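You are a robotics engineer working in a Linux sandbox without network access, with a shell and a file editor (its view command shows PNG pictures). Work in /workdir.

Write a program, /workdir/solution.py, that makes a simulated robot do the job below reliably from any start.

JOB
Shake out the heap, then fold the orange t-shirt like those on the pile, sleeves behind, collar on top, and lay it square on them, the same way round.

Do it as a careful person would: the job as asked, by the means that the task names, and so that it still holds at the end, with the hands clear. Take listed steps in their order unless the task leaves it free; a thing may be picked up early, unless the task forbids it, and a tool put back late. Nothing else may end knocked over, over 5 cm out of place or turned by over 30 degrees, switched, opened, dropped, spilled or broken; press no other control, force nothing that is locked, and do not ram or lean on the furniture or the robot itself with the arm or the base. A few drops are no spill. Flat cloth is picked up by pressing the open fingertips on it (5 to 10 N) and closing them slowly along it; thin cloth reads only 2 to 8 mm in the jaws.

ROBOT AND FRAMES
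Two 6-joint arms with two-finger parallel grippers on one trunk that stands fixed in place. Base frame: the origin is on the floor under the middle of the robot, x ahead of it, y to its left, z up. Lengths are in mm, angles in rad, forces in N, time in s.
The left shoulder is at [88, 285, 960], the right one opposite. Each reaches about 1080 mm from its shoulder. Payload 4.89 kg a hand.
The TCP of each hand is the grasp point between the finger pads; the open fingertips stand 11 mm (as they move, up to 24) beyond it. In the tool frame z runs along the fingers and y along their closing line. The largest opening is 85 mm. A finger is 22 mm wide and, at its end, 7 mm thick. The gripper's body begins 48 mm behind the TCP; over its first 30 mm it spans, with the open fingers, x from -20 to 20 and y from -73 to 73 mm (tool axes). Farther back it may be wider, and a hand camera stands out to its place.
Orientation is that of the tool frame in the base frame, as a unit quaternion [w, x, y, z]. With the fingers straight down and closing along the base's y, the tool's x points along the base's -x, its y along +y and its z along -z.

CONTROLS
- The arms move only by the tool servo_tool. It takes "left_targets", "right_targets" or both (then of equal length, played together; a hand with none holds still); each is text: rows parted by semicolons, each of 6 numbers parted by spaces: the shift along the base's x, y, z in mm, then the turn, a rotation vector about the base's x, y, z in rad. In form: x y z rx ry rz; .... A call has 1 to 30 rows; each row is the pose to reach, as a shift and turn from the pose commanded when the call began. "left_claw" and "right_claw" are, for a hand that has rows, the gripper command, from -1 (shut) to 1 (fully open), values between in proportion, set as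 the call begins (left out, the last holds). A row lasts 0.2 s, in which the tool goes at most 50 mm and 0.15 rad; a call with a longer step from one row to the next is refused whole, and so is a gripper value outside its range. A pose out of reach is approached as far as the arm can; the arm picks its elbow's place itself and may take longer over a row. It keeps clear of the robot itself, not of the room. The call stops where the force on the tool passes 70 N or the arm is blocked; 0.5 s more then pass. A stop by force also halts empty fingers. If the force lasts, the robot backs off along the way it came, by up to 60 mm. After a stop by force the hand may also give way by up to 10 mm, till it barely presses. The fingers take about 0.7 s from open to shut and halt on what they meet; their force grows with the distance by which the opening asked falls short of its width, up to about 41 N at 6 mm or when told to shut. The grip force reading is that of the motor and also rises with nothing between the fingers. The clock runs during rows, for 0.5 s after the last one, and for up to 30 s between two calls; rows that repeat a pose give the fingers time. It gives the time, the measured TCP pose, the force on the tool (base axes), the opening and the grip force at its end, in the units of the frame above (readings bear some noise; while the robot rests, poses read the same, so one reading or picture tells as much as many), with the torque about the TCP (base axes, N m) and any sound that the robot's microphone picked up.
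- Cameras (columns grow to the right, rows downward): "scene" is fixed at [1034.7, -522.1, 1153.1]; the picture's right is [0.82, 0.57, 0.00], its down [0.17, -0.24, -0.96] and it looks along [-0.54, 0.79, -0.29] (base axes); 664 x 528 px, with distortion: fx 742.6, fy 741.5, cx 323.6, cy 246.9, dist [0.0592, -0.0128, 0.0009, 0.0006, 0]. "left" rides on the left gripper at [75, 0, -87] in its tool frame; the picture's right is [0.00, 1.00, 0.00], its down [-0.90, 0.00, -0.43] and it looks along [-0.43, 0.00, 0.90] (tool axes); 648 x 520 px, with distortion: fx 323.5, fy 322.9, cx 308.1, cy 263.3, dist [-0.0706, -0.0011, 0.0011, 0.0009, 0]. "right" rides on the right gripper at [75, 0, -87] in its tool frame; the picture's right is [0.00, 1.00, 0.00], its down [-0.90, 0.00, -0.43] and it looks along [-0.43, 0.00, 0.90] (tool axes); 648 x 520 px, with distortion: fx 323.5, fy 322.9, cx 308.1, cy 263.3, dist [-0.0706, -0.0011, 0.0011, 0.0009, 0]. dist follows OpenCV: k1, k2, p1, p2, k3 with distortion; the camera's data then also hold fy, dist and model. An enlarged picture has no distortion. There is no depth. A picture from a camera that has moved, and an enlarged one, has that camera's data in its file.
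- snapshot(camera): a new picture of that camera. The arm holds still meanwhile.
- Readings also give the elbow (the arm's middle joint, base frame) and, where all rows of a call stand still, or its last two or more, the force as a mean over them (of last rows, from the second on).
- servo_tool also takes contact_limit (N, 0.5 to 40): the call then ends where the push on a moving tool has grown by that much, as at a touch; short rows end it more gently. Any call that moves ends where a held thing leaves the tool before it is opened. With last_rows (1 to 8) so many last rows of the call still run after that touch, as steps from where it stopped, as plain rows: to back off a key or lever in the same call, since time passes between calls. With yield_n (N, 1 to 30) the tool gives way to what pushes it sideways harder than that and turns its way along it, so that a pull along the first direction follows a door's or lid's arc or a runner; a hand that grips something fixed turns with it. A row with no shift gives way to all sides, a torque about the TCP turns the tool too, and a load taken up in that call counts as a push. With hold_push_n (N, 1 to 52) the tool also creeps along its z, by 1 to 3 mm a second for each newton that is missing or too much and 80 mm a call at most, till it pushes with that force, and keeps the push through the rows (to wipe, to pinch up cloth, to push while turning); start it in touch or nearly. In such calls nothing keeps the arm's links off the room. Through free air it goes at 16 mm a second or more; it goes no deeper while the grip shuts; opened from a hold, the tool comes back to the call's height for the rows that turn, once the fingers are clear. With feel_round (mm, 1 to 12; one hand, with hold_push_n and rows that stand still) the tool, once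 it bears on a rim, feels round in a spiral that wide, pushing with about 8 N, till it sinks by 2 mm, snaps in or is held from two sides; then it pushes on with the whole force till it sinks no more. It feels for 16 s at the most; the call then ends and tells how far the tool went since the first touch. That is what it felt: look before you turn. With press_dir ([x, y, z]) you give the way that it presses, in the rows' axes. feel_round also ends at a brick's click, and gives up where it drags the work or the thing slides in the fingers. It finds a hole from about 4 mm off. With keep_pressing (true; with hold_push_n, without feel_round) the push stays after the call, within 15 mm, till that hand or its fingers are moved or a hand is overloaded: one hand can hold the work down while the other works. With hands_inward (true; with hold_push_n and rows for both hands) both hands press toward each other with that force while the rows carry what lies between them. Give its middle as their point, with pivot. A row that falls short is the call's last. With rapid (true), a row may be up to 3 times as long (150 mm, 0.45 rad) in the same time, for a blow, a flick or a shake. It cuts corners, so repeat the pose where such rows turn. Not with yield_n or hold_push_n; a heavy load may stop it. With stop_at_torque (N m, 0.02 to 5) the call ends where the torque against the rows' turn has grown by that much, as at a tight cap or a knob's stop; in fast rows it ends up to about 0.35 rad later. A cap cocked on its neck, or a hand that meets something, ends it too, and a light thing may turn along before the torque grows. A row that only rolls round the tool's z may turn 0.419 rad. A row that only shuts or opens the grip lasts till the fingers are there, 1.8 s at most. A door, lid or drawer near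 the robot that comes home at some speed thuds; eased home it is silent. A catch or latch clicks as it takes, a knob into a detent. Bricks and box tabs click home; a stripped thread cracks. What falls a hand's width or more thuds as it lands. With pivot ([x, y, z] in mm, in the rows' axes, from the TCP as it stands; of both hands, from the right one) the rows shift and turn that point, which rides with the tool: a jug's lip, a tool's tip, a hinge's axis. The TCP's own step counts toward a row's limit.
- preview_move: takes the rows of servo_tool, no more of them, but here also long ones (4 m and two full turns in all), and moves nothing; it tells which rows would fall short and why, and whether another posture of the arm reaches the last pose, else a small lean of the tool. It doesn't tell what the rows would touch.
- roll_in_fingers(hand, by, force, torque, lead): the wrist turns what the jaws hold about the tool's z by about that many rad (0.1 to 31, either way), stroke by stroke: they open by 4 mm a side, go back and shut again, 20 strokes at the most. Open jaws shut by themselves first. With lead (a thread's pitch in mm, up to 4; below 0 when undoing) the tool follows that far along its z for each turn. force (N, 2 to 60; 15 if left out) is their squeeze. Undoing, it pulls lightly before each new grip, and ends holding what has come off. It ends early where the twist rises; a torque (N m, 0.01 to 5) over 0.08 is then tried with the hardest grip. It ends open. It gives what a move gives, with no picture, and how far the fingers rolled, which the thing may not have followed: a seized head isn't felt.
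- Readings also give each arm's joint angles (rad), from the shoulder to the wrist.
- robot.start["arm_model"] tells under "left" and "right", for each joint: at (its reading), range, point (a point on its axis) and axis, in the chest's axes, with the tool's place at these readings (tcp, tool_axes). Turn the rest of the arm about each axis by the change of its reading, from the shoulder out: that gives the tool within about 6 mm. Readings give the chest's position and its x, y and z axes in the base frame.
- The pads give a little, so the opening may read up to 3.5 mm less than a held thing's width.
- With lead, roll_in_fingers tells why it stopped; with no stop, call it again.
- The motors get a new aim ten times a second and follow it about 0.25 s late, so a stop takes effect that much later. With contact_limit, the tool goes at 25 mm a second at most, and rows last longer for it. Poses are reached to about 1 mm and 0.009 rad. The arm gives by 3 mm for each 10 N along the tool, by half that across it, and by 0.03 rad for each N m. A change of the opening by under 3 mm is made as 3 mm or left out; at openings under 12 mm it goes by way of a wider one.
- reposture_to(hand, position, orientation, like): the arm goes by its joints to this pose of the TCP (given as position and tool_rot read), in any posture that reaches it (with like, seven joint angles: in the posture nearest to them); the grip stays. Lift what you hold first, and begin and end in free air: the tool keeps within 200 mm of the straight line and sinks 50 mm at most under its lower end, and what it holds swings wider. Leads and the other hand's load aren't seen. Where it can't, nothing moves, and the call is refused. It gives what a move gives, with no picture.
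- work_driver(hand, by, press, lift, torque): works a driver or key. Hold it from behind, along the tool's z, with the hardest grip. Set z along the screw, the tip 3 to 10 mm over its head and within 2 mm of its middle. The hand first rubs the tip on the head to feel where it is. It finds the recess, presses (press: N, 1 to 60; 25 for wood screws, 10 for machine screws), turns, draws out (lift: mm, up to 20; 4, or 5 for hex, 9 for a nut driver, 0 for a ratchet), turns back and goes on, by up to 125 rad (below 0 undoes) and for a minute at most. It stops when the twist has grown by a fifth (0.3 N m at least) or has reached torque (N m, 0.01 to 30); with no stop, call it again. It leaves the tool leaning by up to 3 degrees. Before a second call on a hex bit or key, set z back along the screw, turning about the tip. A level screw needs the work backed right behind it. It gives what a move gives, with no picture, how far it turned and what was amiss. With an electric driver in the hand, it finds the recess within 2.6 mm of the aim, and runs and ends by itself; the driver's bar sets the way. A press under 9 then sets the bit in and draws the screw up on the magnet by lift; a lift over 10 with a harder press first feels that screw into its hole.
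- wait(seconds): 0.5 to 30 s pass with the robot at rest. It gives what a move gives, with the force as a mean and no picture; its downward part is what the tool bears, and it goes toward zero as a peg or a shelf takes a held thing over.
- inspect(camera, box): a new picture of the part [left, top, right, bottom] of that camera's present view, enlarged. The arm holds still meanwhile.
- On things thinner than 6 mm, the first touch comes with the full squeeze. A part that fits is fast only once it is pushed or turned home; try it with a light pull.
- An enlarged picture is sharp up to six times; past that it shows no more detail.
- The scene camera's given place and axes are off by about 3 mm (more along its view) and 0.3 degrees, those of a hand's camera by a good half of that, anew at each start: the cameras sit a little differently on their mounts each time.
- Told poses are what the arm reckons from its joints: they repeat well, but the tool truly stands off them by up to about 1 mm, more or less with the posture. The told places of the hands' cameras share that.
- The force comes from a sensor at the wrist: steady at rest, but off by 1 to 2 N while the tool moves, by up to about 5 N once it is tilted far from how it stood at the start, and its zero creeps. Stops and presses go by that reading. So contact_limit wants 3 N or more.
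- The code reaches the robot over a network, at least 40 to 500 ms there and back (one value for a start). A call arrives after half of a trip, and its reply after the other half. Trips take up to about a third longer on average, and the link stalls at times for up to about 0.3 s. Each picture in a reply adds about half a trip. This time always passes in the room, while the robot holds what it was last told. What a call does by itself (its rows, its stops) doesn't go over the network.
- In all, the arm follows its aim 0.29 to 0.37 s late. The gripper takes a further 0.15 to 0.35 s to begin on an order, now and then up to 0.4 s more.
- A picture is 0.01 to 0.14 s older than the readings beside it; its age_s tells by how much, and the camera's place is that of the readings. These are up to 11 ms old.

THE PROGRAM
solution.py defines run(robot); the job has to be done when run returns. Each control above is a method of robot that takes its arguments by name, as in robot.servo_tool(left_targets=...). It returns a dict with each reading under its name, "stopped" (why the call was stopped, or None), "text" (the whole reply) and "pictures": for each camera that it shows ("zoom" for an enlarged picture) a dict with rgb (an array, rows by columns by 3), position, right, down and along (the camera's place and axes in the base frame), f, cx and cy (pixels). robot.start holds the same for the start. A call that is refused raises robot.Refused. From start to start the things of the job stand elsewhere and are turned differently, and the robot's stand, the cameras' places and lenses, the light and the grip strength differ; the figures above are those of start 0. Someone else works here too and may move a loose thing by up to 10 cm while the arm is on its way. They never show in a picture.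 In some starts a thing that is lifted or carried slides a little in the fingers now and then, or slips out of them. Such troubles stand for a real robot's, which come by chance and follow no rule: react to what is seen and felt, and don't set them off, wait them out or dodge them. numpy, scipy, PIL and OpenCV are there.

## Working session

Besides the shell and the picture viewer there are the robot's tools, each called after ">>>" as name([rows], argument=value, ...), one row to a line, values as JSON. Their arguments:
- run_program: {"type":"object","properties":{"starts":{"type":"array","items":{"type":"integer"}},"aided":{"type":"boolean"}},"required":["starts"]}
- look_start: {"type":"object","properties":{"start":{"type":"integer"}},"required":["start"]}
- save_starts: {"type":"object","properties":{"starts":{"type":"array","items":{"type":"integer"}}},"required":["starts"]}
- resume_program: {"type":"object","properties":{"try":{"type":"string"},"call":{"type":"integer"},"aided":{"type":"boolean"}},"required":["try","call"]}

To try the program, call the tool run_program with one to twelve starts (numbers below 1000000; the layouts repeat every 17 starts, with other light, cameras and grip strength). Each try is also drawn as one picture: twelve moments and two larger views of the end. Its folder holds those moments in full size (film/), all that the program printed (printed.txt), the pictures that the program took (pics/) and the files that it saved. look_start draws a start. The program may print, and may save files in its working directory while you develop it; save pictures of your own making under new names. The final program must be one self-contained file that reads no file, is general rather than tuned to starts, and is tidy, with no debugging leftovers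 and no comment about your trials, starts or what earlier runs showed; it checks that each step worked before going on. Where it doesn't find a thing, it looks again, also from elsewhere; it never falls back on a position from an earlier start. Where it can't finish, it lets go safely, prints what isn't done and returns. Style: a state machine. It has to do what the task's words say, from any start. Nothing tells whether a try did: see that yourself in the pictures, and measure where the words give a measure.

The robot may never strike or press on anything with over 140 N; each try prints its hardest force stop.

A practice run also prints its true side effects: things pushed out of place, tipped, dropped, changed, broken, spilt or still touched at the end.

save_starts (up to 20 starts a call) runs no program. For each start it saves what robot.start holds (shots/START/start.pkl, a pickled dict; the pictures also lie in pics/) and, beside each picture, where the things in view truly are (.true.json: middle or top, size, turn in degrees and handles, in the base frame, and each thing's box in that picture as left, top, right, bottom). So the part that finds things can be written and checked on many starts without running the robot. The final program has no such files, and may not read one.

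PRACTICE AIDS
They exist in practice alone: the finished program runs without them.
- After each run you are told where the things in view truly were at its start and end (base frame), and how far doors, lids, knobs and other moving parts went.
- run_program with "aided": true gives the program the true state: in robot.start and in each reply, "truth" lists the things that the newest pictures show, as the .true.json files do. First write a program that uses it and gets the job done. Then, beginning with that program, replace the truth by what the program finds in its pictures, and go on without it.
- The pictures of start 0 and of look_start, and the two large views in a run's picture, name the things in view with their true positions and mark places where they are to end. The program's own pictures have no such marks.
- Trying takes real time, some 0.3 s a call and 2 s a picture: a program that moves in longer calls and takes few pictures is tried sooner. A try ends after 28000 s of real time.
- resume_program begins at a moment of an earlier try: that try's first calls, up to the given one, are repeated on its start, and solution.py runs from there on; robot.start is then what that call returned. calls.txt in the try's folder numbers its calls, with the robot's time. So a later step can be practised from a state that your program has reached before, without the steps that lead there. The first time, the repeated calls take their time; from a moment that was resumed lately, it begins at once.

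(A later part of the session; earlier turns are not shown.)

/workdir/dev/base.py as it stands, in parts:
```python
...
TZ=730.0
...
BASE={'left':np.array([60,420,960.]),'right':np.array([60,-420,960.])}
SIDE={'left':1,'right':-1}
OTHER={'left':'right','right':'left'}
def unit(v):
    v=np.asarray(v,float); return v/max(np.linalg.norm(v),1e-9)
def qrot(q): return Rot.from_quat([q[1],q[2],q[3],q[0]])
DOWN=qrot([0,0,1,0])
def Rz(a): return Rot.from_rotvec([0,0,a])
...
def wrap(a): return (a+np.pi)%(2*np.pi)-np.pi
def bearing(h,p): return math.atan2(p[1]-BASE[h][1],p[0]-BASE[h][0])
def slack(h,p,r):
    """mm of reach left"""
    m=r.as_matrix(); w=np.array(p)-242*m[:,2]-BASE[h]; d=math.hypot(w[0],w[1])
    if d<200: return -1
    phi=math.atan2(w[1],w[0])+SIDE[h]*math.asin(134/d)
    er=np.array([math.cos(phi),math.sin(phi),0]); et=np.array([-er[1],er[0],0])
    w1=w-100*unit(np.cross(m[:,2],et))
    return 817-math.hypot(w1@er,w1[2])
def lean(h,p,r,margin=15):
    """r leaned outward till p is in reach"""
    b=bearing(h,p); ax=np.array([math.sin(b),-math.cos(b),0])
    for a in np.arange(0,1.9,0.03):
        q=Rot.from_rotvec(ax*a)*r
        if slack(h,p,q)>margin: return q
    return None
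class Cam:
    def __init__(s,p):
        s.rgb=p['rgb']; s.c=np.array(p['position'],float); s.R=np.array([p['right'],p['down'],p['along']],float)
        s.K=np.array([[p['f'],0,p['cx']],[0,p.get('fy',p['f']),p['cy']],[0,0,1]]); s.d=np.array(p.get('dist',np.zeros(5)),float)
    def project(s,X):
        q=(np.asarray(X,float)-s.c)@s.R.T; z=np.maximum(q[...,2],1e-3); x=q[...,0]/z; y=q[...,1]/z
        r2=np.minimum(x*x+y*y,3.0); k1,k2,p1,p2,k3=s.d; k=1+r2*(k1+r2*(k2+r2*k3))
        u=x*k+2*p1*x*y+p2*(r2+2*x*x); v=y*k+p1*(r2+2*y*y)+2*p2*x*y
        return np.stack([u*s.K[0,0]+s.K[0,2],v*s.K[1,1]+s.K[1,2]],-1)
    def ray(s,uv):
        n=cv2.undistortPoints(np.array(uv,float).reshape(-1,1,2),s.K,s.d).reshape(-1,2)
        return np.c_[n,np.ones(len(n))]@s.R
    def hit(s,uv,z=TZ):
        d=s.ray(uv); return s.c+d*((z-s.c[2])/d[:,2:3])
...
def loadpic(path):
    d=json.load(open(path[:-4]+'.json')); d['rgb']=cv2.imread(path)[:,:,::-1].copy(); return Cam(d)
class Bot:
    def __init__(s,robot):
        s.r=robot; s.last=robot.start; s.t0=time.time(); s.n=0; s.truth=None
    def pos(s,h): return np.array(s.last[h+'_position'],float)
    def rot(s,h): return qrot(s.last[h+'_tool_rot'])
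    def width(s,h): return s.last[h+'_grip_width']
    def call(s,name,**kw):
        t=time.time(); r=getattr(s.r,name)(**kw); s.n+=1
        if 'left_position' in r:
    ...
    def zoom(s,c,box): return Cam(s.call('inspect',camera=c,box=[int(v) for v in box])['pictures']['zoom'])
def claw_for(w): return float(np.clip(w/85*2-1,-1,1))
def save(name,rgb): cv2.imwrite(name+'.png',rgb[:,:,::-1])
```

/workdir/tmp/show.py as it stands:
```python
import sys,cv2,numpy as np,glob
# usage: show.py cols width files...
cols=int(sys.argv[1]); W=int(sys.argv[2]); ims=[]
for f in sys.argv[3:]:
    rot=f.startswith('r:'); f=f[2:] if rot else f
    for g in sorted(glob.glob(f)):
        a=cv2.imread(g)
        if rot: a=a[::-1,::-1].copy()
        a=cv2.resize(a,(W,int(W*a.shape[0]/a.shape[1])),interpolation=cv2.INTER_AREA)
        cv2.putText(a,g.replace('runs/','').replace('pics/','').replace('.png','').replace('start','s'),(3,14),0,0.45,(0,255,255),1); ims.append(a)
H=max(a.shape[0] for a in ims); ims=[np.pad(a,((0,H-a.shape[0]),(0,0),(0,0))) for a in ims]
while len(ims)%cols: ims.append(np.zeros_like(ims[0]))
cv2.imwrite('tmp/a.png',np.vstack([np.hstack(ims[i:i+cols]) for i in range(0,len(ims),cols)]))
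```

View /workdir/tmp/a.png

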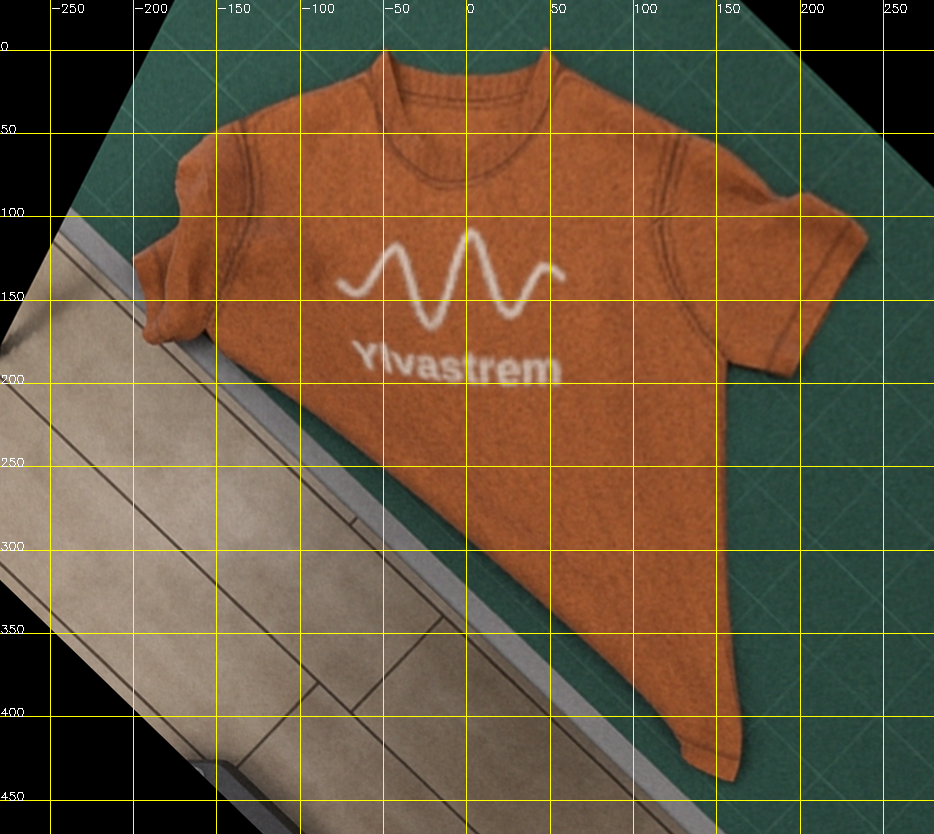

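```bash
cd /workdir; cat > dev/see.py <<'E'
from scipy.spatial import cKDTree
from scipy.ndimage import gaussian_filter1d
RES=2.0
GRID=(250.0,-750.0,500,850)   # x0,y0,nx,ny
def to_cell(xy): return (np.asarray(xy,float)[...,::-1]-[GRID[1],GRID[0]])/RES
def to_xy(cr): return np.asarray(cr,float)[...,::-1]*RES+[GRID[0],GRID[1]]
def plan_view(cam,z):
    X,Y=np.meshgrid(GRID[0]+RES*np.arange(GRID[2]),GRID[1]+RES*np.arange(GRID[3]),indexing='ij')
    uv=cam.project(np.stack([X,Y,np.full_like(X,z)],-1)).astype(np.float32)
    return cv2.remap(cam.rgb,uv[...,0],uv[...,1],cv2.INTER_LINEAR)
def fill(poly):
    m=np.zeros(GRID[2:],np.uint8); cv2.fillPoly(m,[np.round(to_cell(poly)*8).astype(np.int32)],1,shift=3); return m
def disk(mm):
    n=2*int(round(mm/RES))+1; return cv2.getStructuringElement(cv2.MORPH_ELLIPSE,(n,n))
def cloth_mask(rgb):
    f=cv2.GaussianBlur(rgb,(3,3),0).astype(np.float32)+4; r,g,b=f[...,0],f[...,1],f[...,2]
    core=(r>1.6*g)&(g>1.12*b)&(r>45)
    core=cv2.morphologyEx(core.astype(np.uint8),cv2.MORPH_OPEN,disk(2))
    rim=(cv2.dilate(core,disk(4))>0)&(r>1.3*g)
    return cv2.morphologyEx(((core>0)|rim).astype(np.uint8),cv2.MORPH_CLOSE,disk(4))
def outlines(mask,least=4000):
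    cs,_=cv2.findContours(mask,cv2.RETR_EXTERNAL,cv2.CHAIN_APPROX_NONE)
    return [to_xy(c[:,0]) for c in sorted(cs,key=cv2.contourArea,reverse=True) if cv2.contourArea(c)*RES**2>least]
def area(p): return 0.5*float(np.sum(p[:,0]*np.roll(p[:,1],-1)-p[:,1]*np.roll(p[:,0],-1)))
def resample(poly,step=5.0,smooth=1.2):
    """even points and outward normals"""
    p=np.array(poly,float)
    if area(p)<0: p=p[::-1]
    p=np.vstack([p,p[:1]]); s=np.r_[0,np.cumsum(np.linalg.norm(np.diff(p,axis=0),axis=1))]
    t=np.linspace(0,s[-1],int(s[-1]/step),endpoint=False); q=np.c_[np.interp(t,s,p[:,0]),np.interp(t,s,p[:,1])]
    d=gaussian_filter1d(q,smooth,axis=0,order=1,mode='wrap'); d/=np.maximum(np.linalg.norm(d,axis=1,keepdims=True),1e-9)
    return q,np.c_[d[:,1],-d[:,0]]
def rot2(a): return np.array([[math.cos(a),-math.sin(a)],[math.sin(a),math.cos(a)]])
# shirt frame: first axis from collar to hem, second across
HALF=np.array([(15,0),(14,25),(8,40),(0,48),(12,58),(47,128),(110,240),(196,195),(187,156),(437,157)],float)
SHAPE=np.vstack([HALF,(HALF*[1,-1])[:0:-1]])
EDGE,EDGE_N=resample(SHAPE)
class Fit:
    def __init__(s,a,o): s.a=a; s.o=np.array(o,float)
    def xy(s,q): return np.asarray(q,float)@rot2(s.a).T+s.o
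    def own(s,p): return (np.asarray(p,float)-s.o)@rot2(s.a)
def refine(f,pts,nrm,E,EN,gates=(25,18,12,10,8,8)):
    tree=cKDTree(np.c_[E,EN*25])
    for gate in gates:
        q=f.own(pts); n=nrm@rot2(f.a); _,j=tree.query(np.c_[q,n*25])
        ok=(np.linalg.norm(q-E[j],axis=1)<gate)&(np.sum(n*EN[j],1)>0.8)
        if ok.sum()<8: break
        e,m=E[j[ok]],EN[j[ok]]; c=e.mean(0); d=e-c
        A=np.c_[m,(d[:,0]*m[:,1]-d[:,1]*m[:,0])/100]; r=np.sum((q[ok]-e)*m,1)
        x=np.linalg.solve(A.T@A+0.5*np.eye(3),A.T@r)
        cw=f.xy(c+x[:2]); a=f.a+x[2]/100; f=Fit(a,cw-rot2(a)@c)
    return f
def fit_shirt(outline):
    pts,nrm=resample(outline); an=np.arctan2(nrm[:,1],nrm[:,0]); en=np.arctan2(EDGE_N[:,1],EDGE_N[:,0])
    mid=pts.mean(0); cands=[]
    for a in np.arange(0,2*np.pi,np.pi/30):
        i,j=np.nonzero(np.abs(wrap(an[::2,None]-en[None]-a))<0.25)
        v=pts[::2][i]-(EDGE[j]-[220,0])@rot2(a).T-mid
        h=np.histogram2d(v[:,0],v[:,1],bins=50,range=[[-200,200]]*2)[0]; h=cv2.GaussianBlur(h,(0,0),0.9)
        k=np.unravel_index(h.argmax(),h.shape)
        cands.append((h.max(),a,mid+np.array(k)*8-196-rot2(a)@[220,0]))
    cands.sort(key=lambda c:-c[0]); mask=fill(outline); best=None
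    tree=cKDTree(np.c_[pts,nrm*15])
    for _,a,o in cands[:24]:
        f=refine(Fit(a,o),pts,nrm,EDGE,EDGE_N)
        f.gap=tree.query(np.c_[f.xy(EDGE),EDGE_N@rot2(f.a).T*15])[0]
        shape=fill(f.xy(SHAPE))
        f.outside=float(np.sum(mask>cv2.dilate(shape,disk(8))))*RES**2
        f.cover=float(np.sum(mask&shape))/shape.sum()
        f.match=float(np.mean(np.exp(-(f.gap/12)**2)))
        f.score=f.match-f.outside/60000
        if best is None or f.score>best.score: best=f
    best.outline=pts
    return best
def confirmed(f,q,radius=45,tol=14):
    near=np.linalg.norm(EDGE-q,axis=1)<radius
    return float(np.mean(f.gap[near]<tol))
def debug_view(rgb,polys=(),pts=(),text='',box=(480,1150,-420,480)):
    im=rgb.copy()
    for p in polys: cv2.polylines(im,[np.round(to_cell(p)*8).astype(np.int32)],True,(255,255,0),1,cv2.LINE_AA,3)
    for p in pts: cv2.circle(im,tuple(int(v) for v in to_cell(np.array(p)[:2])),3,(0,80,255),-1)
    c0,r0=to_cell([box[0],box[2]]).astype(int); c1,r1=to_cell([box[1],box[3]]).astype(int)
    im=im[r0:r1,c0:c1][::-1,::-1].copy()
    cv2.putText(im,text,(3,im.shape[0]-6),0,0.42,(255,255,255),1,cv2.LINE_AA); return im
E
cat > tmp/t2.py <<'E'
exec(open('dev/base.py').read()); exec(open('dev/see.py').read())
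import glob
ims=[]
for k in (-1,-2):
  for d in sorted(glob.glob('runs/004_*')):
    c=loadpic(sorted(glob.glob(d+'/pics/*zoom*.png'))[k]); t=time.process_time()
    v=plan_view(c,734); o=outlines(cloth_mask(v))[0]; f=fit_shirt(o)
    ims.append(debug_view(v,[f.xy(SHAPE),o],text='m%.2f c%.2f o%d t%.2f'%(f.match,f.cover,f.outside,time.process_time()-t),box=(480,1100,-350,400)))
save('tmp/a',np.vstack([np.hstack(ims[i:i+4]) for i in range(0,16,4)]))
E
python3 tmp/t2.py
```

```text
(no output)
```

View /workdir/tmp/a.png

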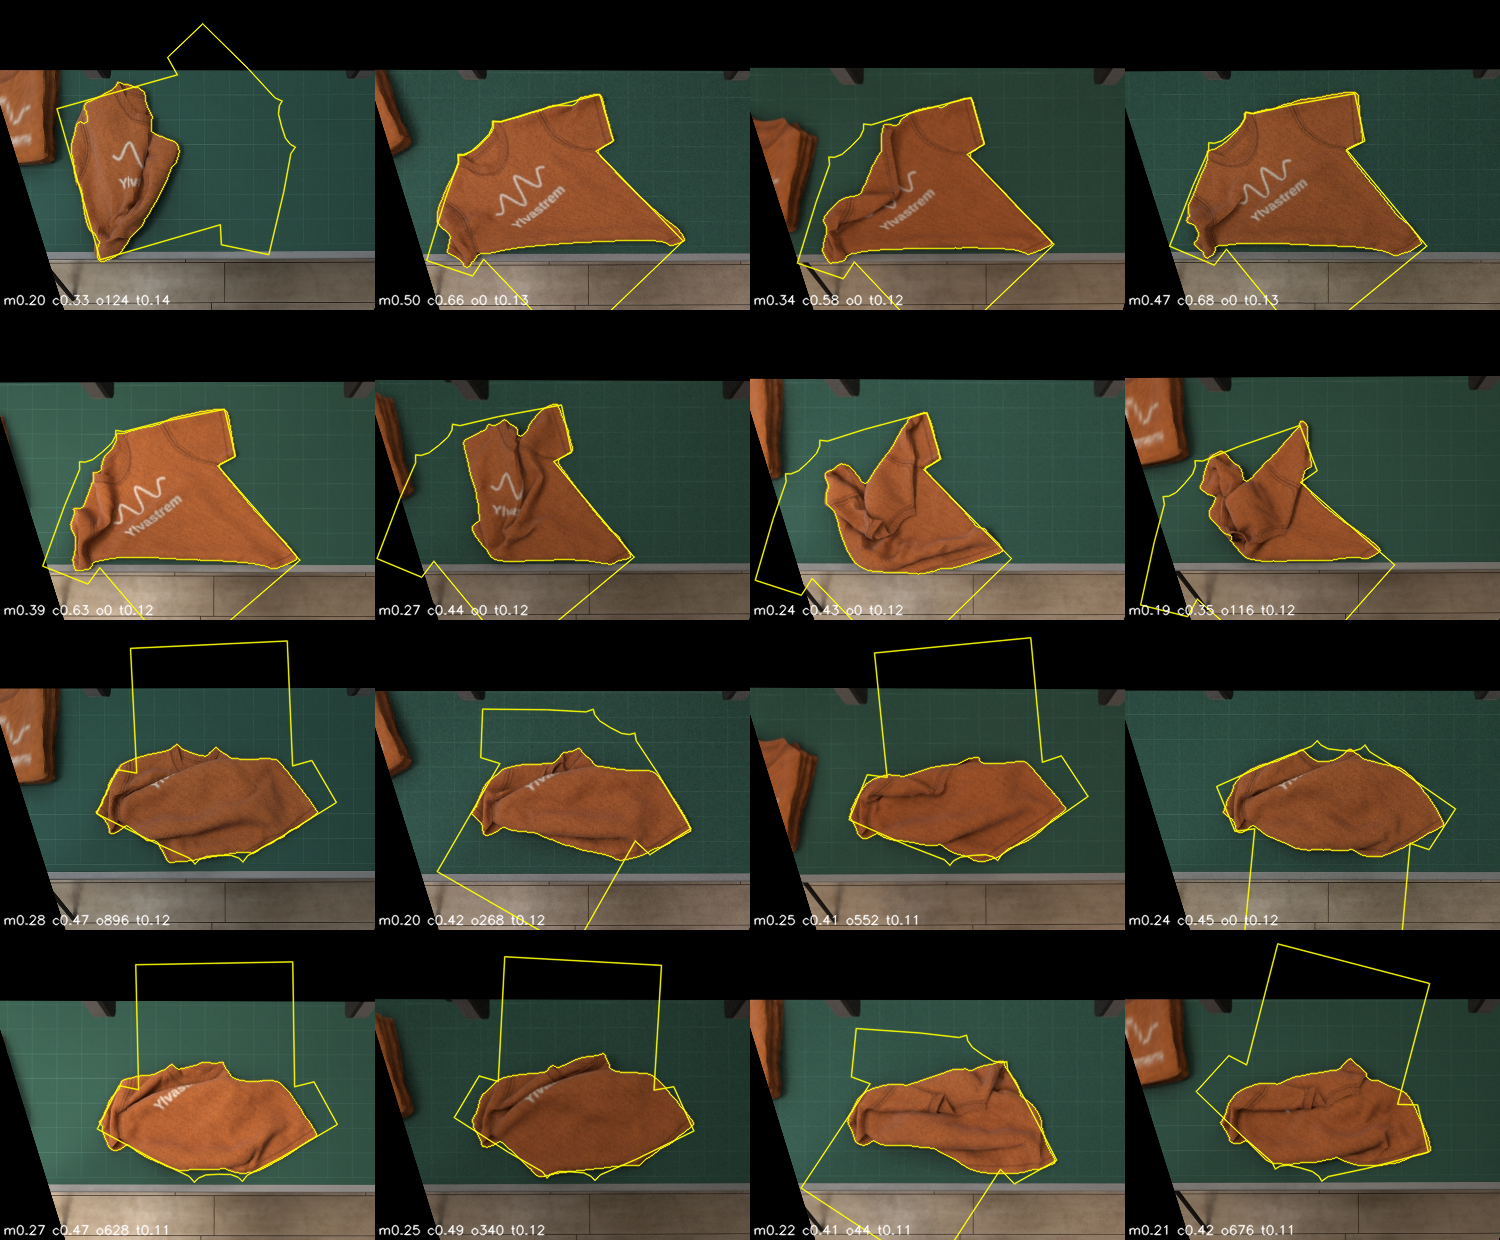

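```bash
cd /workdir; python3 - <<'E'
s=open('dev/base.py').read()
s=s[:s.index('class Bot:')]
s=s[:s.index('def lean(')]+s[s.index('class Cam:'):]
s+='''
def claw_for(w): return float(np.clip(w/85*2-1,-1,1))
def save(name,rgb): cv2.imwrite(name+'.png',rgb[:,:,::-1])
def ext(w): return 24-57+math.sqrt(57**2-(max(w,0)/2-6)**2)
def heading(a): return np.array([math.cos(a),math.sin(a)])
def angle(v): return math.atan2(v[1],v[0])
def perp(v): return np.array([-v[1],v[0]])
# pose: x,y,z,yaw,lean_x,lean_y
def rot_of(q): return Rot.from_rotvec([q[5],-q[4],0])*Rz(q[3])*DOWN
def pose(xy,z,yaw=0.0,lean=(0,0)): return np.array([xy[0],xy[1],z,yaw,lean[0],lean[1]],float)
def reachable(h,q,margin=8,way=None,most=1.6):
    """q, leaned outward as far as needed"""
    way=heading(bearing(h,q)) if way is None else way
    for a in np.arange(0,most,0.02):
        r=np.array(q,float); r[4:]+=a*way
        if slack(h,r[:3],rot_of(r))>margin: return r
    return None
LOG=[]
def log(*a):
    if not LOG: LOG.append(open('log.txt','w'))
    print(*a,file=LOG[0],flush=True)
def I(v): return np.round(v).astype(int).tolist()
class Bot:
    def __init__(s,robot):
        s.r=robot; s.last=robot.start; s.t0=time.time(); s.n=0; s.truth=None
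    def pos(s,h): return np.array(s.last[h+'_position'],float)
    def rot(s,h): return qrot(s.last[h+'_tool_rot'])
    def width(s,h): return s.last[h+'_grip_width']
    def force(s,h): return np.array(s.last[h+'_contact_force'],float)
    def here(s,h):
        r=s.rot(h); z=r.apply([0,0,1]); lean=unit(z[:2])*math.acos(np.clip(-z[2],-1,1))
        x=(Rot.from_rotvec([-lean[1],lean[0],0])*r).apply([-1,0,0]); j=s.last[h+'_joint angles']
        guess=-SIDE[h]*j[0]+SIDE[h]*j[6]
        return pose(s.pos(h),s.pos(h)[2],guess+wrap(angle(x)-guess),lean)
    def call(s,name,**kw):
        t=time.time(); r=getattr(s.r,name)(**kw); s.n+=1
        if 'left_position' in r:
            s.last=r
            log(s.n,name[:5],'real %.0f'%(time.time()-s.t0),'t',r.get('time_s'),(r.get('stopped') or '')[:90],
              *['%s %s y%.2f l%.2f F%s w%s'%(h[0].upper(),I(s.pos(h)),s.here(h)[3],np.linalg.norm(s.here(h)[4:]),r[h+'_contact_force'],r[h+'_grip_width']) for h in('left','right') if h+'_targets' in kw or name!='servo_tool'])
            extra=[l for l in r['text'].split('\\n') if not l.startswith(('left','right','chest','time_s'))]
            if extra: log('   text',' | '.join(extra)[:300])
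        for t in r.get('truth') or []:
            if t['name']=='orange t-shirt' and r.get('pictures'):
                s.truth=t; log('   truth',{k:(I(t[k]) if k!='lies_open' else t[k]) for k in t if k not in('name','box','corners')})
        return r
    def play(s,paths,claw={},**kw):
        N=max(len(p) for p in paths.values())
        for i in range(0,N,30):
            a={}
            for h,ps in paths.items():
                ps=(list(ps)+[ps[-1]]*N)[:N][i:i+30]; p0,r0=s.pos(h),s.rot(h)
                a[h+'_targets']=';'.join(' '.join('%.4f'%v for v in [*(q[:3]-p0),*((rot_of(q)*r0.inv()).as_rotvec())]) for q in ps)
                if h in claw: a[h+'_claw']=claw[h]
            r=s.call('servo_tool',**a,**kw)
            if r['stopped']: break
        return r
    def go(s,goal,step=45,rstep=0.135,n=1,hold=0,claw={},**kw):
        """goal: hand -> pose or list of poses"""
        goal={h:(g if isinstance(g,list) else [g]) for h,g in goal.items()}
        for h,g in goal.items():
            for k,q in enumerate(g):
                r=reachable(h,q,4)
                if r is None: log('UNREACHABLE',h,I(q[:3]))
                else: g[k]=r
        K=max(len(g) for g in goal.values()); goal={h:[s.here(h)]+g+[g[-1]]*(K-len(g)) for h,g in goal.items()}
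        paths={h:[] for h in goal}; steps=step if isinstance(step,list) else [step]*K
        for k in range(K):
            N=n
            for h,g in goal.items():
                d=g[k+1]-g[k]; N=max(N,math.ceil(np.linalg.norm(d[:3])/steps[k]),math.ceil(np.linalg.norm(d[3:])/rstep))
            while True:
                seg={h:[g[k]+(g[k+1]-g[k])*j/N for j in range(N+1)] for h,g in goal.items()}
                if max((rot_of(b)*rot_of(a).inv()).magnitude() for q in seg.values() for a,b in zip(q,q[1:]))<rstep*1.05: break
                N+=1
            for h in goal: paths[h]+=seg[h][1:]
        for h in paths: paths[h]+=[paths[h][-1]]*hold
        return s.play(paths,claw,**kw)
    def snap(s,c): return Cam(s.call('snapshot',camera=c)['pictures'][c])
    def zoom(s,c,box): return Cam(s.call('inspect',camera=c,box=[int(v) for v in box])['pictures']['zoom'])
'''
open('dev/base.py','w').write(s)
E
cat > dev/exp.py <<'E'
START=int(os.getcwd().split('start')[-1].split('_')[0]) if 'start' in os.getcwd() else 0
HANDS=('left','right')
def jaw_yaw(h,xy,closing,prefer=None):
    a=angle(closing)-np.pi/2; ref=bearing(h,xy) if prefer is None else prefer
    return ref+wrap(2*(a-ref))/2
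def back(q,d):
    r=q.copy(); r[:3]-=rot_of(q).apply([0,0,1])*d; return r
def pinch_pose(h,xy,closing,prefer=None,w=30):
    """fingertips at xy on the table"""
    yaw=jaw_yaw(h,xy,closing,prefer); out=heading(bearing(h,xy))
    for k in np.linspace(0,1,6):
        y=yaw+k*wrap(2*(bearing(h,xy)-yaw))/2; way=heading(y)*np.sign(heading(y)@out)
        for a in np.arange(0,0.25+0.4*k,0.02):
            q=pose(xy,TZ,y,a*way); t=back(q,ext(w))
            if slack(h,t[:3],rot_of(t))>8: return q
    log('no pinch pose',h,I(xy)); return q
def up(q,dz): return q+[0,0,dz,0,0,0]
def pinch(b,goals,w=30,push=7,high=90,others={},mode='push'):
    b.go({**others,**{h:[up(back(q,ext(w)),high),back(q,ext(w)+8)] for h,q in goals.items()}},claw={h:claw_for(w) for h in goals})
    b.go({h:b.here(h) for h in goals},n=3,hold_push_n=push)
    b.go({h:b.here(h) for h in goals},n=1,claw={h:-1 for h in goals},hold_push_n=push)
def shake(b,hs,amp=110,n=2):
    b.play({h:[up(b.here(h),-amp)]*2+[b.here(h)]*2 for h in hs}|{},rapid=True) if n==1 else b.play({h:([up(b.here(h),-amp)]*2+[b.here(h)]*2)*n for h in hs},rapid=True)
def release(b,hs,w=40,dz=70):
    b.go({h:[b.here(h)]*4+[up(b.here(h),dz)] for h in hs},claw={h:claw_for(w) for h in hs})
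def VIEW(h,y=0): return pose((640,y),1200,0,(0.13,0))
def PARK(h): return pose((560,380*SIDE[h]),950,0)
PILE=[]
NPIC=[0]
def look(b,h='right',y=-20,park=True):
    g={h:VIEW(h,y)}
    if park: g[OTHER[h]]=PARK(OTHER[h])
    b.go(g,claw={h:1})
    c=b.zoom(h,[90,0,530,353]); v=plan_view(c,734); m=cloth_mask(v)
    for p in PILE: m[cv2.dilate(fill(p),disk(30))>0]=0
    o=outlines(m)[0]; f=fit_shirt(o); f.view=v
    hsv=cv2.cvtColor(v,cv2.COLOR_RGB2HSV); ins=cv2.erode(fill(o),disk(8))>0
    f.white=float(np.sum(ins&(hsv[...,1]<0.6*np.median(hsv[...,1][ins]))&(hsv[...,2]>np.median(hsv[...,2][ins]))))*4
    txt='n%d m%.2f c%.2f o%d w%d a%d'%(b.n,f.match,f.cover,f.outside,f.white,math.degrees(wrap(f.a))); log('look',txt,I(f.o))
    NPIC[0]+=1; save('v%02d'%NPIC[0],debug_view(v,[f.xy(SHAPE)],text=txt,box=(500,1120,-360,360)))
    return f
def set_pile(t):
    for p in t:
        if p['name'].startswith('folded'):
            PILE.append(np.array(p['centre'][:2])+np.array([[1,1],[1,-1],[-1,-1],[-1,1]])*[95,115]@rot2(math.radians(p['yaw'])).T)
def pair(mid,a,D,z,yaws):
    """left hand lies to the left of heading a"""
    return {h:pose(np.array(mid)+SIDE[h]*D/2*perp(heading(a)),z,a+yaws[h]) for h in HANDS}
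def seq(*ps): return {h:[p[h] for p in ps] for h in ps[0]}
def lay2(b,end,a,way,L,start=None,stretch=60,zend=38,do_shake=True):
    """both hands hold; end: middle of the hands at the end; a: heading square to the hands' line; way: +1 along a, -1 against"""
    pl,pr=b.pos('left')[:2],b.pos('right')[:2]; D=np.linalg.norm(pl-pr); a0=angle(pl-pr)-np.pi/2; m0=(pl+pr)/2
    yaws={h:b.here(h)[3]-a0 for h in HANDS}; top=TZ+L+60
    air=np.array([740,0.])
    b.go(seq(pair(m0*0.7+air*0.3,a0,D,TZ+170,yaws),pair(air,a,D,top,yaws)),step=40)
    b.go(pair(air,a,D+stretch,top,yaws),contact_limit=3)
    D=np.linalg.norm(b.pos('left')-b.pos('right'))-6; log('D',D,b.width('left'),b.width('right'))
    if do_shake: shake(b,HANDS)
    end=np.array(end,float); st=end-way*heading(a)*(L+30) if start is None else np.array(start,float)
    b.go(seq(pair(st,a,D,top,yaws)),step=40,hold=2)
    b.go(seq(pair(st+way*heading(a)*20,a,D,TZ+L-10,yaws),pair(end-way*heading(a)*30,a,D,TZ+zend+25,yaws),pair(end,a,D,TZ+zend,yaws)),step=35)
    release(b,HANDS)
def edge_point(f,q,inset=8):
    """outline point nearest to the template's point q, and the outward normal"""
    p=f.xy(q); pts,n=resample(f.outline,smooth=3); i=np.argmin(np.linalg.norm(pts-p,axis=1)); return pts[i]-n[i]*inset,n[i]
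def diag(b,robot):
    t=[t for t in robot.start['truth'] if t['name']=='orange t-shirt'][0]; set_pile(robot.start['truth'])
    c=np.array(t['centre'][:2]); k=np.array(t['own_corners'][3][:2]); g=k+unit(c-k)*5
    pinch(b,{'left':pinch_pose('left',g,c-k)},w=40,high=140)
    y=b.here('left')[3]
    b.go({'left':[pose(g,900,y),pose((720,60),1220,-0.4),pose((720,-220),1200,-0.5,(0.4,-0.4))],'right':pose((500,-480),1000)})
    b.go({'left':[pose((720,-200),1140,-0.5),pose((720,200),775,-0.3)]},step=40)
    f=look(b,'right',-120,park=False)
    o=f.outline; tip=o[np.argmax(np.linalg.norm(o-b.pos('left')[:2],axis=1))]; d=unit(o[np.linalg.norm(o-tip,axis=1)<50].mean(0)-tip)
    pinch(b,{'right':pinch_pose('right',tip+d*20,perp(d))},w=40)
    lay2(b,(625,0),0,-1,290,do_shake=False)
    return look(b)
def fold1(b,h,p,n,to,w=30,rise=None,zend=34,push=7):
    q=pinch_pose(h,p,n,w=w); pinch(b,{h:q},w=w,push=push,others={OTHER[h]:PARK(OTHER[h])})
    d=np.linalg.norm(to-p); rise=0.42*d if rise is None else rise; z0=b.pos(h)[2]
    path=[pose(p+(to-p)*(1-math.cos(t))/2,z0+(TZ+zend-z0)*t/np.pi+rise*math.sin(t),q[3],q[4:]) for t in np.linspace(0,np.pi,9)[1:]]
    b.go({h:path},step=30); release(b,[h],w=w)
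def nearer(*ps): return min(HANDS,key=lambda h:max(np.linalg.norm(np.array(p)-BASE[h][:2]) for p in ps))
E
cat dev/base.py dev/see.py dev/exp.py > solution.py; cat >> solution.py <<'E'
def shoulders(b,f,lat,mode):
    q=np.array([np.interp(lat,HALF[4:7,1],HALF[4:7,0]),lat])
    pts=[edge_point(f,q*[1,s]) for s in (1,-1)]; pts.sort(key=lambda p:-p[0][1])
    g={h:pinch_pose(h,p,n if mode=='across' else perp(n),prefer=-SIDE[h]*0.8) for h,(p,n) in zip(HANDS,pts)}
    pinch(b,g)
def run(robot):
    b=Bot(robot)
    lat,mode={0:(115,'across'),1:(115,'along'),2:(215,'across'),4:(160,'across'),5:(215,'along'),8:(115,'across'),9:(160,'across'),10:(215,'across'),11:(90,'across'),12:(115,'across'),13:(160,'along'),15:(130,'across')}[START]
    f=diag(b,robot)
    shoulders(b,f,lat,mode)
    if START in (8,9,10): lay2(b,(990,0),0,1,390)
    else: lay2(b,(645,0),0,-1,380,start=(1000,0))
    f=look(b)
    print(START,f.match,f.cover,f.white)
    if START in (8,9,10): return
    shoulders(b,f,115,'across')
    lay2(b,(645,0),0,-1,390,start=(1000,0))
    f=look(b)
    print(START,f.match,f.cover,f.white)
E
```

```text
(no output)
```

```bash
cd /workdir; cat > tmp/t3.py <<'E'
exec(open('solution.py').read())
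class R: pass
r=R(); r.start=pickle.load(open('shots/0/start.pkl','rb')); b=Bot(r)
print(b.here('left'),b.here('right'))
for h in HANDS: print(reachable(h,VIEW(h,0),4),reachable(h,pose((1000,115*SIDE[h]),1170,-SIDE[h]*1.57),4))
E
python3 tmp/t3.py
```

```text
[529.6 380.3 995.5   0.    0.    0. ] [ 5.45700000e+02 -1.25800000e+02  1.07540000e+03  1.99999933e-03
 -1.99999733e-06  1.99999733e-03]
[6.4e+02 0.0e+00 1.2e+03 0.0e+00 1.3e-01 0.0e+00] [ 1.00000000e+03  1.15000000e+02  1.17000000e+03 -1.57000000e+00
  6.84851532e-01 -2.22212465e-01]
[6.4e+02 0.0e+00 1.2e+03 0.0e+00 1.3e-01 0.0e+00] [ 1.00000000e+03 -1.15000000e+02  1.17000000e+03  1.57000000e+00
  6.84851532e-01  2.22212465e-01]
```

>>> run_program(starts=[0,1,2,4,5,8,9,10,11,12,13,15], aided=true)

```text
start 0: the program ran to its end; ended at 107 s after 39 calls; force stops 0; side effects: none; picture: runs/005_start0/film.png
truly, at the start (base frame, mm): orange t-shirt middle [836.0, 146.0, 762.0], its own corners (two of the hem, then the upper outer ends) [[758.0, 130.0, 731.0], [829.0, 148.0, 731.0], [898.0, 55.0, 731.0], [771.0, 214.0, 731.0]], the middle of its top edge [922.0, 134.0, 735.0], 20% lying open; folded orange t-shirt middle [872.0, 374.0, 761.0], turned -88.0 degrees; folded orange t-shirt middle [883.0, 368.0, 740.0], turned -91.0 degrees
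truly, at the end (base frame, mm): orange t-shirt middle [776.0, 7.0, 736.0], its own corners (two of the hem, then the upper outer ends) [[980.0, 163.0, 732.0], [964.0, -110.0, 731.0], [695.0, -144.0, 731.0], [699.0, 177.0, 742.0]], the middle of its top edge [622.0, -3.0, 756.0], 84% lying open; folded orange t-shirt middle [872.0, 374.0, 761.0], turned -88.0 degrees; folded orange t-shirt middle [883.0, 368.0, 740.0], turned -91.0 degrees
0 0.48337832831650435 0.8296368443022123 0.0
0 0.5030465737251885 0.8771861423638186 0.0

start 1: the program ran to its end; ended at 123 s after 39 calls; force stops 0; side effects: none; picture: runs/005_start1/film.png
truly, at the start (base frame, mm): orange t-shirt middle [843.0, 281.0, 762.0], its own corners (two of the hem, then the upper outer ends) [[769.0, 310.0, 731.0], [838.0, 287.0, 731.0], [847.0, 171.0, 731.0], [825.0, 374.0, 731.0]], the middle of its top edge [909.0, 225.0, 735.0], 20% lying open
truly, at the end (base frame, mm): orange t-shirt middle [782.0, -7.0, 737.0], its own corners (two of the hem, then the upper outer ends) [[1000.0, 136.0, 732.0], [910.0, -143.0, 737.0], [751.0, -134.0, 757.0], [752.0, 93.0, 747.0]], the middle of its top edge [683.0, 5.0, 738.0], 69% lying open; folded orange t-shirt middle [843.0, 563.0, 761.0], turned -90.0 degrees; folded orange t-shirt middle [853.0, 554.0, 740.0], turned -92.0 degrees
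1 0.3822467366593692 0.7352343293141377 0.0
1 0.3627932308783878 0.7163102795411516 0.0

start 2: the program ran to its end; ended at 114 s after 39 calls; force stops 0; side effects: none; picture: runs/005_start2/film.png
truly, at the start (base frame, mm): orange t-shirt middle [774.0, 120.0, 762.0], its own corners (two of the hem, then the upper outer ends) [[696.0, 136.0, 731.0], [769.0, 125.0, 731.0], [797.0, 12.0, 731.0], [740.0, 209.0, 731.0]], the middle of its top edge [850.0, 77.0, 735.0], 21% lying open; folded orange t-shirt middle [807.0, 433.0, 761.0], turned -72.0 degrees; folded orange t-shirt middle [821.0, 433.0, 740.0], turned -75.0 degrees
truly, at the end (base frame, mm): orange t-shirt middle [750.0, 3.0, 740.0], its own corners (two of the hem, then the upper outer ends) [[928.0, 139.0, 739.0], [929.0, -140.0, 732.0], [654.0, -157.0, 731.0], [732.0, 170.0, 743.0]], the middle of its top edge [758.0, -19.0, 745.0], 63% lying open; folded orange t-shirt middle [807.0, 433.0, 761.0], turned -72.0 degrees; folded orange t-shirt middle [821.0, 433.0, 740.0], turned -75.0 degrees
2 0.47899603433235616 0.6752525813256356 312.0
2 0.4051201597494732 0.6409130084239206 308.0

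start 4: the program ran to its end; ended at 99 s after 39 calls; force stops 0; side effects: none; picture: runs/005_start4/film.png
truly, at the start (base frame, mm): orange t-shirt middle [825.0, 194.0, 762.0], its own corners (two of the hem, then the upper outer ends) [[748.0, 212.0, 731.0], [820.0, 199.0, 731.0], [846.0, 86.0, 731.0], [794.0, 283.0, 731.0]], the middle of its top edge [900.0, 149.0, 735.0], 21% lying open; folded orange t-shirt middle [898.0, 483.0, 761.0], turned -65.0 degrees; folded orange t-shirt middle [910.0, 478.0, 740.0], turned -67.0 degrees
truly, at the end (base frame, mm): orange t-shirt middle [769.0, -4.0, 737.0], its own corners (two of the hem, then the upper outer ends) [[972.0, 123.0, 732.0], [950.0, -138.0, 732.0], [686.0, -193.0, 731.0], [706.0, 170.0, 738.0]], the middle of its top edge [690.0, 2.0, 736.0], 75% lying open; folded orange t-shirt middle [898.0, 483.0, 761.0], turned -65.0 degrees; folded orange t-shirt middle [910.0, 478.0, 740.0], turned -67.0 degrees
4 0.6115395015238211 0.8439324031352493 0.0
4 0.3399698212369661 0.7845862989323843 0.0

start 5: the program ran to its end; ended at 108 s after 39 calls; force stops 0; side effects: none; picture: runs/005_start5/film.png
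truly, at the start (base frame, mm): orange t-shirt middle [792.0, 167.0, 762.0], its own corners (two of the hem, then the upper outer ends) [[713.0, 172.0, 731.0], [786.0, 171.0, 731.0], [829.0, 63.0, 731.0], [747.0, 250.0, 731.0]], the middle of its top edge [873.0, 134.0, 735.0], 21% lying open; folded orange t-shirt middle [861.0, 427.0, 761.0], turned -86.0 degrees; folded orange t-shirt middle [875.0, 422.0, 740.0], turned -88.0 degrees
truly, at the end (base frame, mm): orange t-shirt middle [743.0, 9.0, 737.0], its own corners (two of the hem, then the upper outer ends) [[939.0, 157.0, 733.0], [948.0, -149.0, 733.0], [673.0, -180.0, 731.0], [700.0, 195.0, 743.0]], the middle of its top edge [732.0, 0.0, 736.0], 68% lying open; folded orange t-shirt middle [861.0, 427.0, 761.0], turned -86.0 degrees; folded orange t-shirt middle [875.0, 422.0, 740.0], turned -88.0 degrees
5 0.5213184798195487 0.70661444009223 0.0
5 0.48383099655928474 0.7043024192428409 0.0

start 8: the program ran to its end; ended at 77 s after 28 calls; force stops 0; side effects: none; picture: runs/005_start8/film.png
truly, at the start (base frame, mm): orange t-shirt middle [796.0, 36.0, 762.0], its own corners (two of the hem, then the upper outer ends) [[717.0, 45.0, 731.0], [790.0, 40.0, 731.0], [827.0, -70.0, 731.0], [755.0, 121.0, 731.0]], the middle of its top edge [874.0, -2.0, 735.0], 20% lying open; folded orange t-shirt middle [889.0, 365.0, 761.0], turned -80.0 degrees; folded orange t-shirt middle [902.0, 366.0, 740.0], turned -83.0 degrees
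truly, at the end (base frame, mm): orange t-shirt middle [832.0, -11.0, 735.0], its own corners (two of the hem, then the upper outer ends) [[610.0, 116.0, 741.0], [607.0, -180.0, 740.0], [937.0, -165.0, 731.0], [914.0, 142.0, 737.0]], the middle of its top edge [1028.0, -8.0, 732.0], 88% lying open; folded orange t-shirt middle [889.0, 365.0, 761.0], turned -80.0 degrees; folded orange t-shirt middle [902.0, 366.0, 740.0], turned -83.0 degrees
8 0.6082776979534135 0.911088883331944 2936.0

start 9: the program ran to its end; ended at 88 s after 28 calls; force stops 0; side effects: none; picture: runs/005_start9/film.png
truly, at the start (base frame, mm): orange t-shirt middle [863.0, 207.0, 762.0], its own corners (two of the hem, then the upper outer ends) [[789.0, 235.0, 731.0], [859.0, 213.0, 731.0], [869.0, 97.0, 731.0], [844.0, 300.0, 731.0]], the middle of its top edge [931.0, 153.0, 735.0], 21% lying open; folded orange t-shirt middle [788.0, 544.0, 761.0], turned -87.0 degrees; folded orange t-shirt middle [799.0, 538.0, 740.0], turned -90.0 degrees
truly, at the end (base frame, mm): orange t-shirt middle [852.0, -3.0, 733.0], its own corners (two of the hem, then the upper outer ends) [[625.0, 135.0, 743.0], [632.0, -175.0, 740.0], [970.0, -238.0, 737.0], [922.0, 204.0, 734.0]], the middle of its top edge [1043.0, 7.0, 732.0], 95% lying open; folded orange t-shirt middle [788.0, 544.0, 761.0], turned -87.0 degrees; folded orange t-shirt middle [799.0, 538.0, 740.0], turned -90.0 degrees
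9 0.831184941321306 0.9784958186314006 2836.0

start 10: the program ran to its end; ended at 82 s after 28 calls; force stops 0; side effects: none; picture: runs/005_start10/film.png
truly, at the start (base frame, mm): orange t-shirt middle [834.0, 241.0, 762.0], its own corners (two of the hem, then the upper outer ends) [[755.0, 241.0, 731.0], [828.0, 245.0, 731.0], [879.0, 140.0, 731.0], [784.0, 321.0, 731.0]], the middle of its top edge [917.0, 214.0, 735.0], 20% lying open
truly, at the end (base frame, mm): orange t-shirt middle [882.0, 21.0, 734.0], its own corners (two of the hem, then the upper outer ends) [[654.0, 156.0, 734.0], [665.0, -143.0, 747.0], [995.0, -210.0, 740.0], [948.0, 220.0, 739.0]], the middle of its top edge [1069.0, 34.0, 732.0], 93% lying open; folded orange t-shirt middle [901.0, 557.0, 761.0], turned -109.0 degrees; folded orange t-shirt middle [908.0, 548.0, 740.0], turned -111.0 degrees
10 0.8225848042580987 0.969299586030617 3232.0

start 11: the program ran to its end; ended at 115 s after 39 calls; force stops 0; side effects: none; picture: runs/005_start11/film.png
truly, at the start (base frame, mm): orange t-shirt middle [825.0, 198.0, 762.0], its own corners (two of the hem, then the upper outer ends) [[748.0, 178.0, 731.0], [818.0, 200.0, 731.0], [893.0, 111.0, 731.0], [756.0, 262.0, 731.0]], the middle of its top edge [912.0, 192.0, 735.0], 21% lying open; folded orange t-shirt middle [869.0, 441.0, 761.0], turned -65.0 degrees
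truly, at the end (base frame, mm): orange t-shirt middle [801.0, 10.0, 735.0], its own corners (two of the hem, then the upper outer ends) [[1013.0, 157.0, 732.0], [1026.0, -135.0, 739.0], [720.0, -164.0, 731.0], [744.0, 171.0, 751.0]], the middle of its top edge [611.0, 11.0, 732.0], 86% lying open; folded orange t-shirt middle [869.0, 441.0, 761.0], turned -65.0 degrees; folded orange t-shirt middle [881.0, 436.0, 740.0], turned -68.0 degrees
11 0.4676186175149402 0.8456745479833101 0.0
11 0.6124199011835854 0.9060825629493906 0.0

start 12: the program ran to its end; ended at 103 s after 39 calls; force stops 0; side effects: none; picture: runs/005_start12/film.png
truly, at the start (base frame, mm): orange t-shirt middle [814.0, 114.0, 762.0], its own corners (two of the hem, then the upper outer ends) [[737.0, 131.0, 731.0], [809.0, 119.0, 731.0], [835.0, 6.0, 731.0], [782.0, 203.0, 731.0]], the middle of its top edge [889.0, 69.0, 735.0], 20% lying open; folded orange t-shirt middle [752.0, 379.0, 761.0], turned -98.0 degrees; folded orange t-shirt middle [761.0, 364.0, 740.0], turned -101.0 degrees
truly, at the end (base frame, mm): orange t-shirt middle [792.0, 18.0, 735.0], its own corners (two of the hem, then the upper outer ends) [[987.0, 176.0, 735.0], [1018.0, -110.0, 741.0], [714.0, -158.0, 731.0], [727.0, 131.0, 737.0]], the middle of its top edge [626.0, -9.0, 750.0], 84% lying open; folded orange t-shirt middle [752.0, 379.0, 761.0], turned -98.0 degrees; folded orange t-shirt middle [761.0, 364.0, 740.0], turned -101.0 degrees
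12 0.4254188029017572 0.8466331043306539 0.0
12 0.5392867457660636 0.8755070289492694 0.0

start 13: the program ran to its end; ended at 115 s after 39 calls; force stops 0; side effects: none; picture: runs/005_start13/film.png
truly, at the start (base frame, mm): orange t-shirt middle [850.0, 177.0, 762.0], its own corners (two of the hem, then the upper outer ends) [[771.0, 171.0, 731.0], [843.0, 181.0, 731.0], [902.0, 80.0, 731.0], [793.0, 253.0, 731.0]], the middle of its top edge [934.0, 157.0, 735.0], 20% lying open
truly, at the end (base frame, mm): orange t-shirt middle [760.0, -3.0, 736.0], its own corners (two of the hem, then the upper outer ends) [[972.0, 131.0, 732.0], [959.0, -160.0, 732.0], [704.0, -180.0, 734.0], [725.0, 145.0, 747.0]], the middle of its top edge [701.0, 8.0, 736.0], 74% lying open; folded orange t-shirt middle [911.0, 458.0, 761.0], turned -82.0 degrees; folded orange t-shirt middle [924.0, 457.0, 740.0], turned -85.0 degrees
13 0.452214990090954 0.761514300803291 0.0
13 0.49048414828122106 0.7611936155447606 0.0

start 15: the program ran to its end; ended at 102 s after 39 calls; force stops 0; side effects: none; picture: runs/005_start15/film.png
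truly, at the start (base frame, mm): orange t-shirt middle [824.0, 155.0, 762.0], its own corners (two of the hem, then the upper outer ends) [[748.0, 133.0, 731.0], [817.0, 157.0, 731.0], [894.0, 69.0, 731.0], [753.0, 218.0, 731.0]], the middle of its top edge [911.0, 151.0, 735.0], 20% lying open; folded orange t-shirt middle [850.0, 516.0, 761.0], turned -76.0 degrees; folded orange t-shirt middle [863.0, 518.0, 740.0], turned -78.0 degrees
truly, at the end (base frame, mm): orange t-shirt middle [776.0, 3.0, 737.0], its own corners (two of the hem, then the upper outer ends) [[975.0, 160.0, 737.0], [978.0, -134.0, 732.0], [704.0, -160.0, 731.0], [703.0, 155.0, 731.0]], the middle of its top edge [681.0, -1.0, 738.0], 79% lying open; folded orange t-shirt middle [850.0, 516.0, 761.0], turned -76.0 degrees; folded orange t-shirt middle [863.0, 518.0, 740.0], turned -78.0 degrees
15 0.4486107679213104 0.7896958755728372 0.0
15 0.48615766065347193 0.8350277777777778 0.0
```

```bash
cd /workdir; tail -2 runs/005_start0/log.txt | cut -c1-100; grep -h "real" runs/005_start0/log.txt | tail -1 | cut -c1-60; python3 tmp/show.py 6 330 'runs/005_start'{0,1,2,4,5,11,12,13,15}'/v0[234].png' 'runs/005_start'{8,9,10}'/v0[123].png'
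```

```text
   truth {'centre': [776, 7, 736], 'top_z': 762, 'own_corners': [[980, 163, 732], [964, -110, 731], 
look n39 m0.50 c0.88 o0 w0 a4 [570, -17]
38 servo real 1210 t 106.5  L [560, 380, 950] y-0.01 l0.01 F
```

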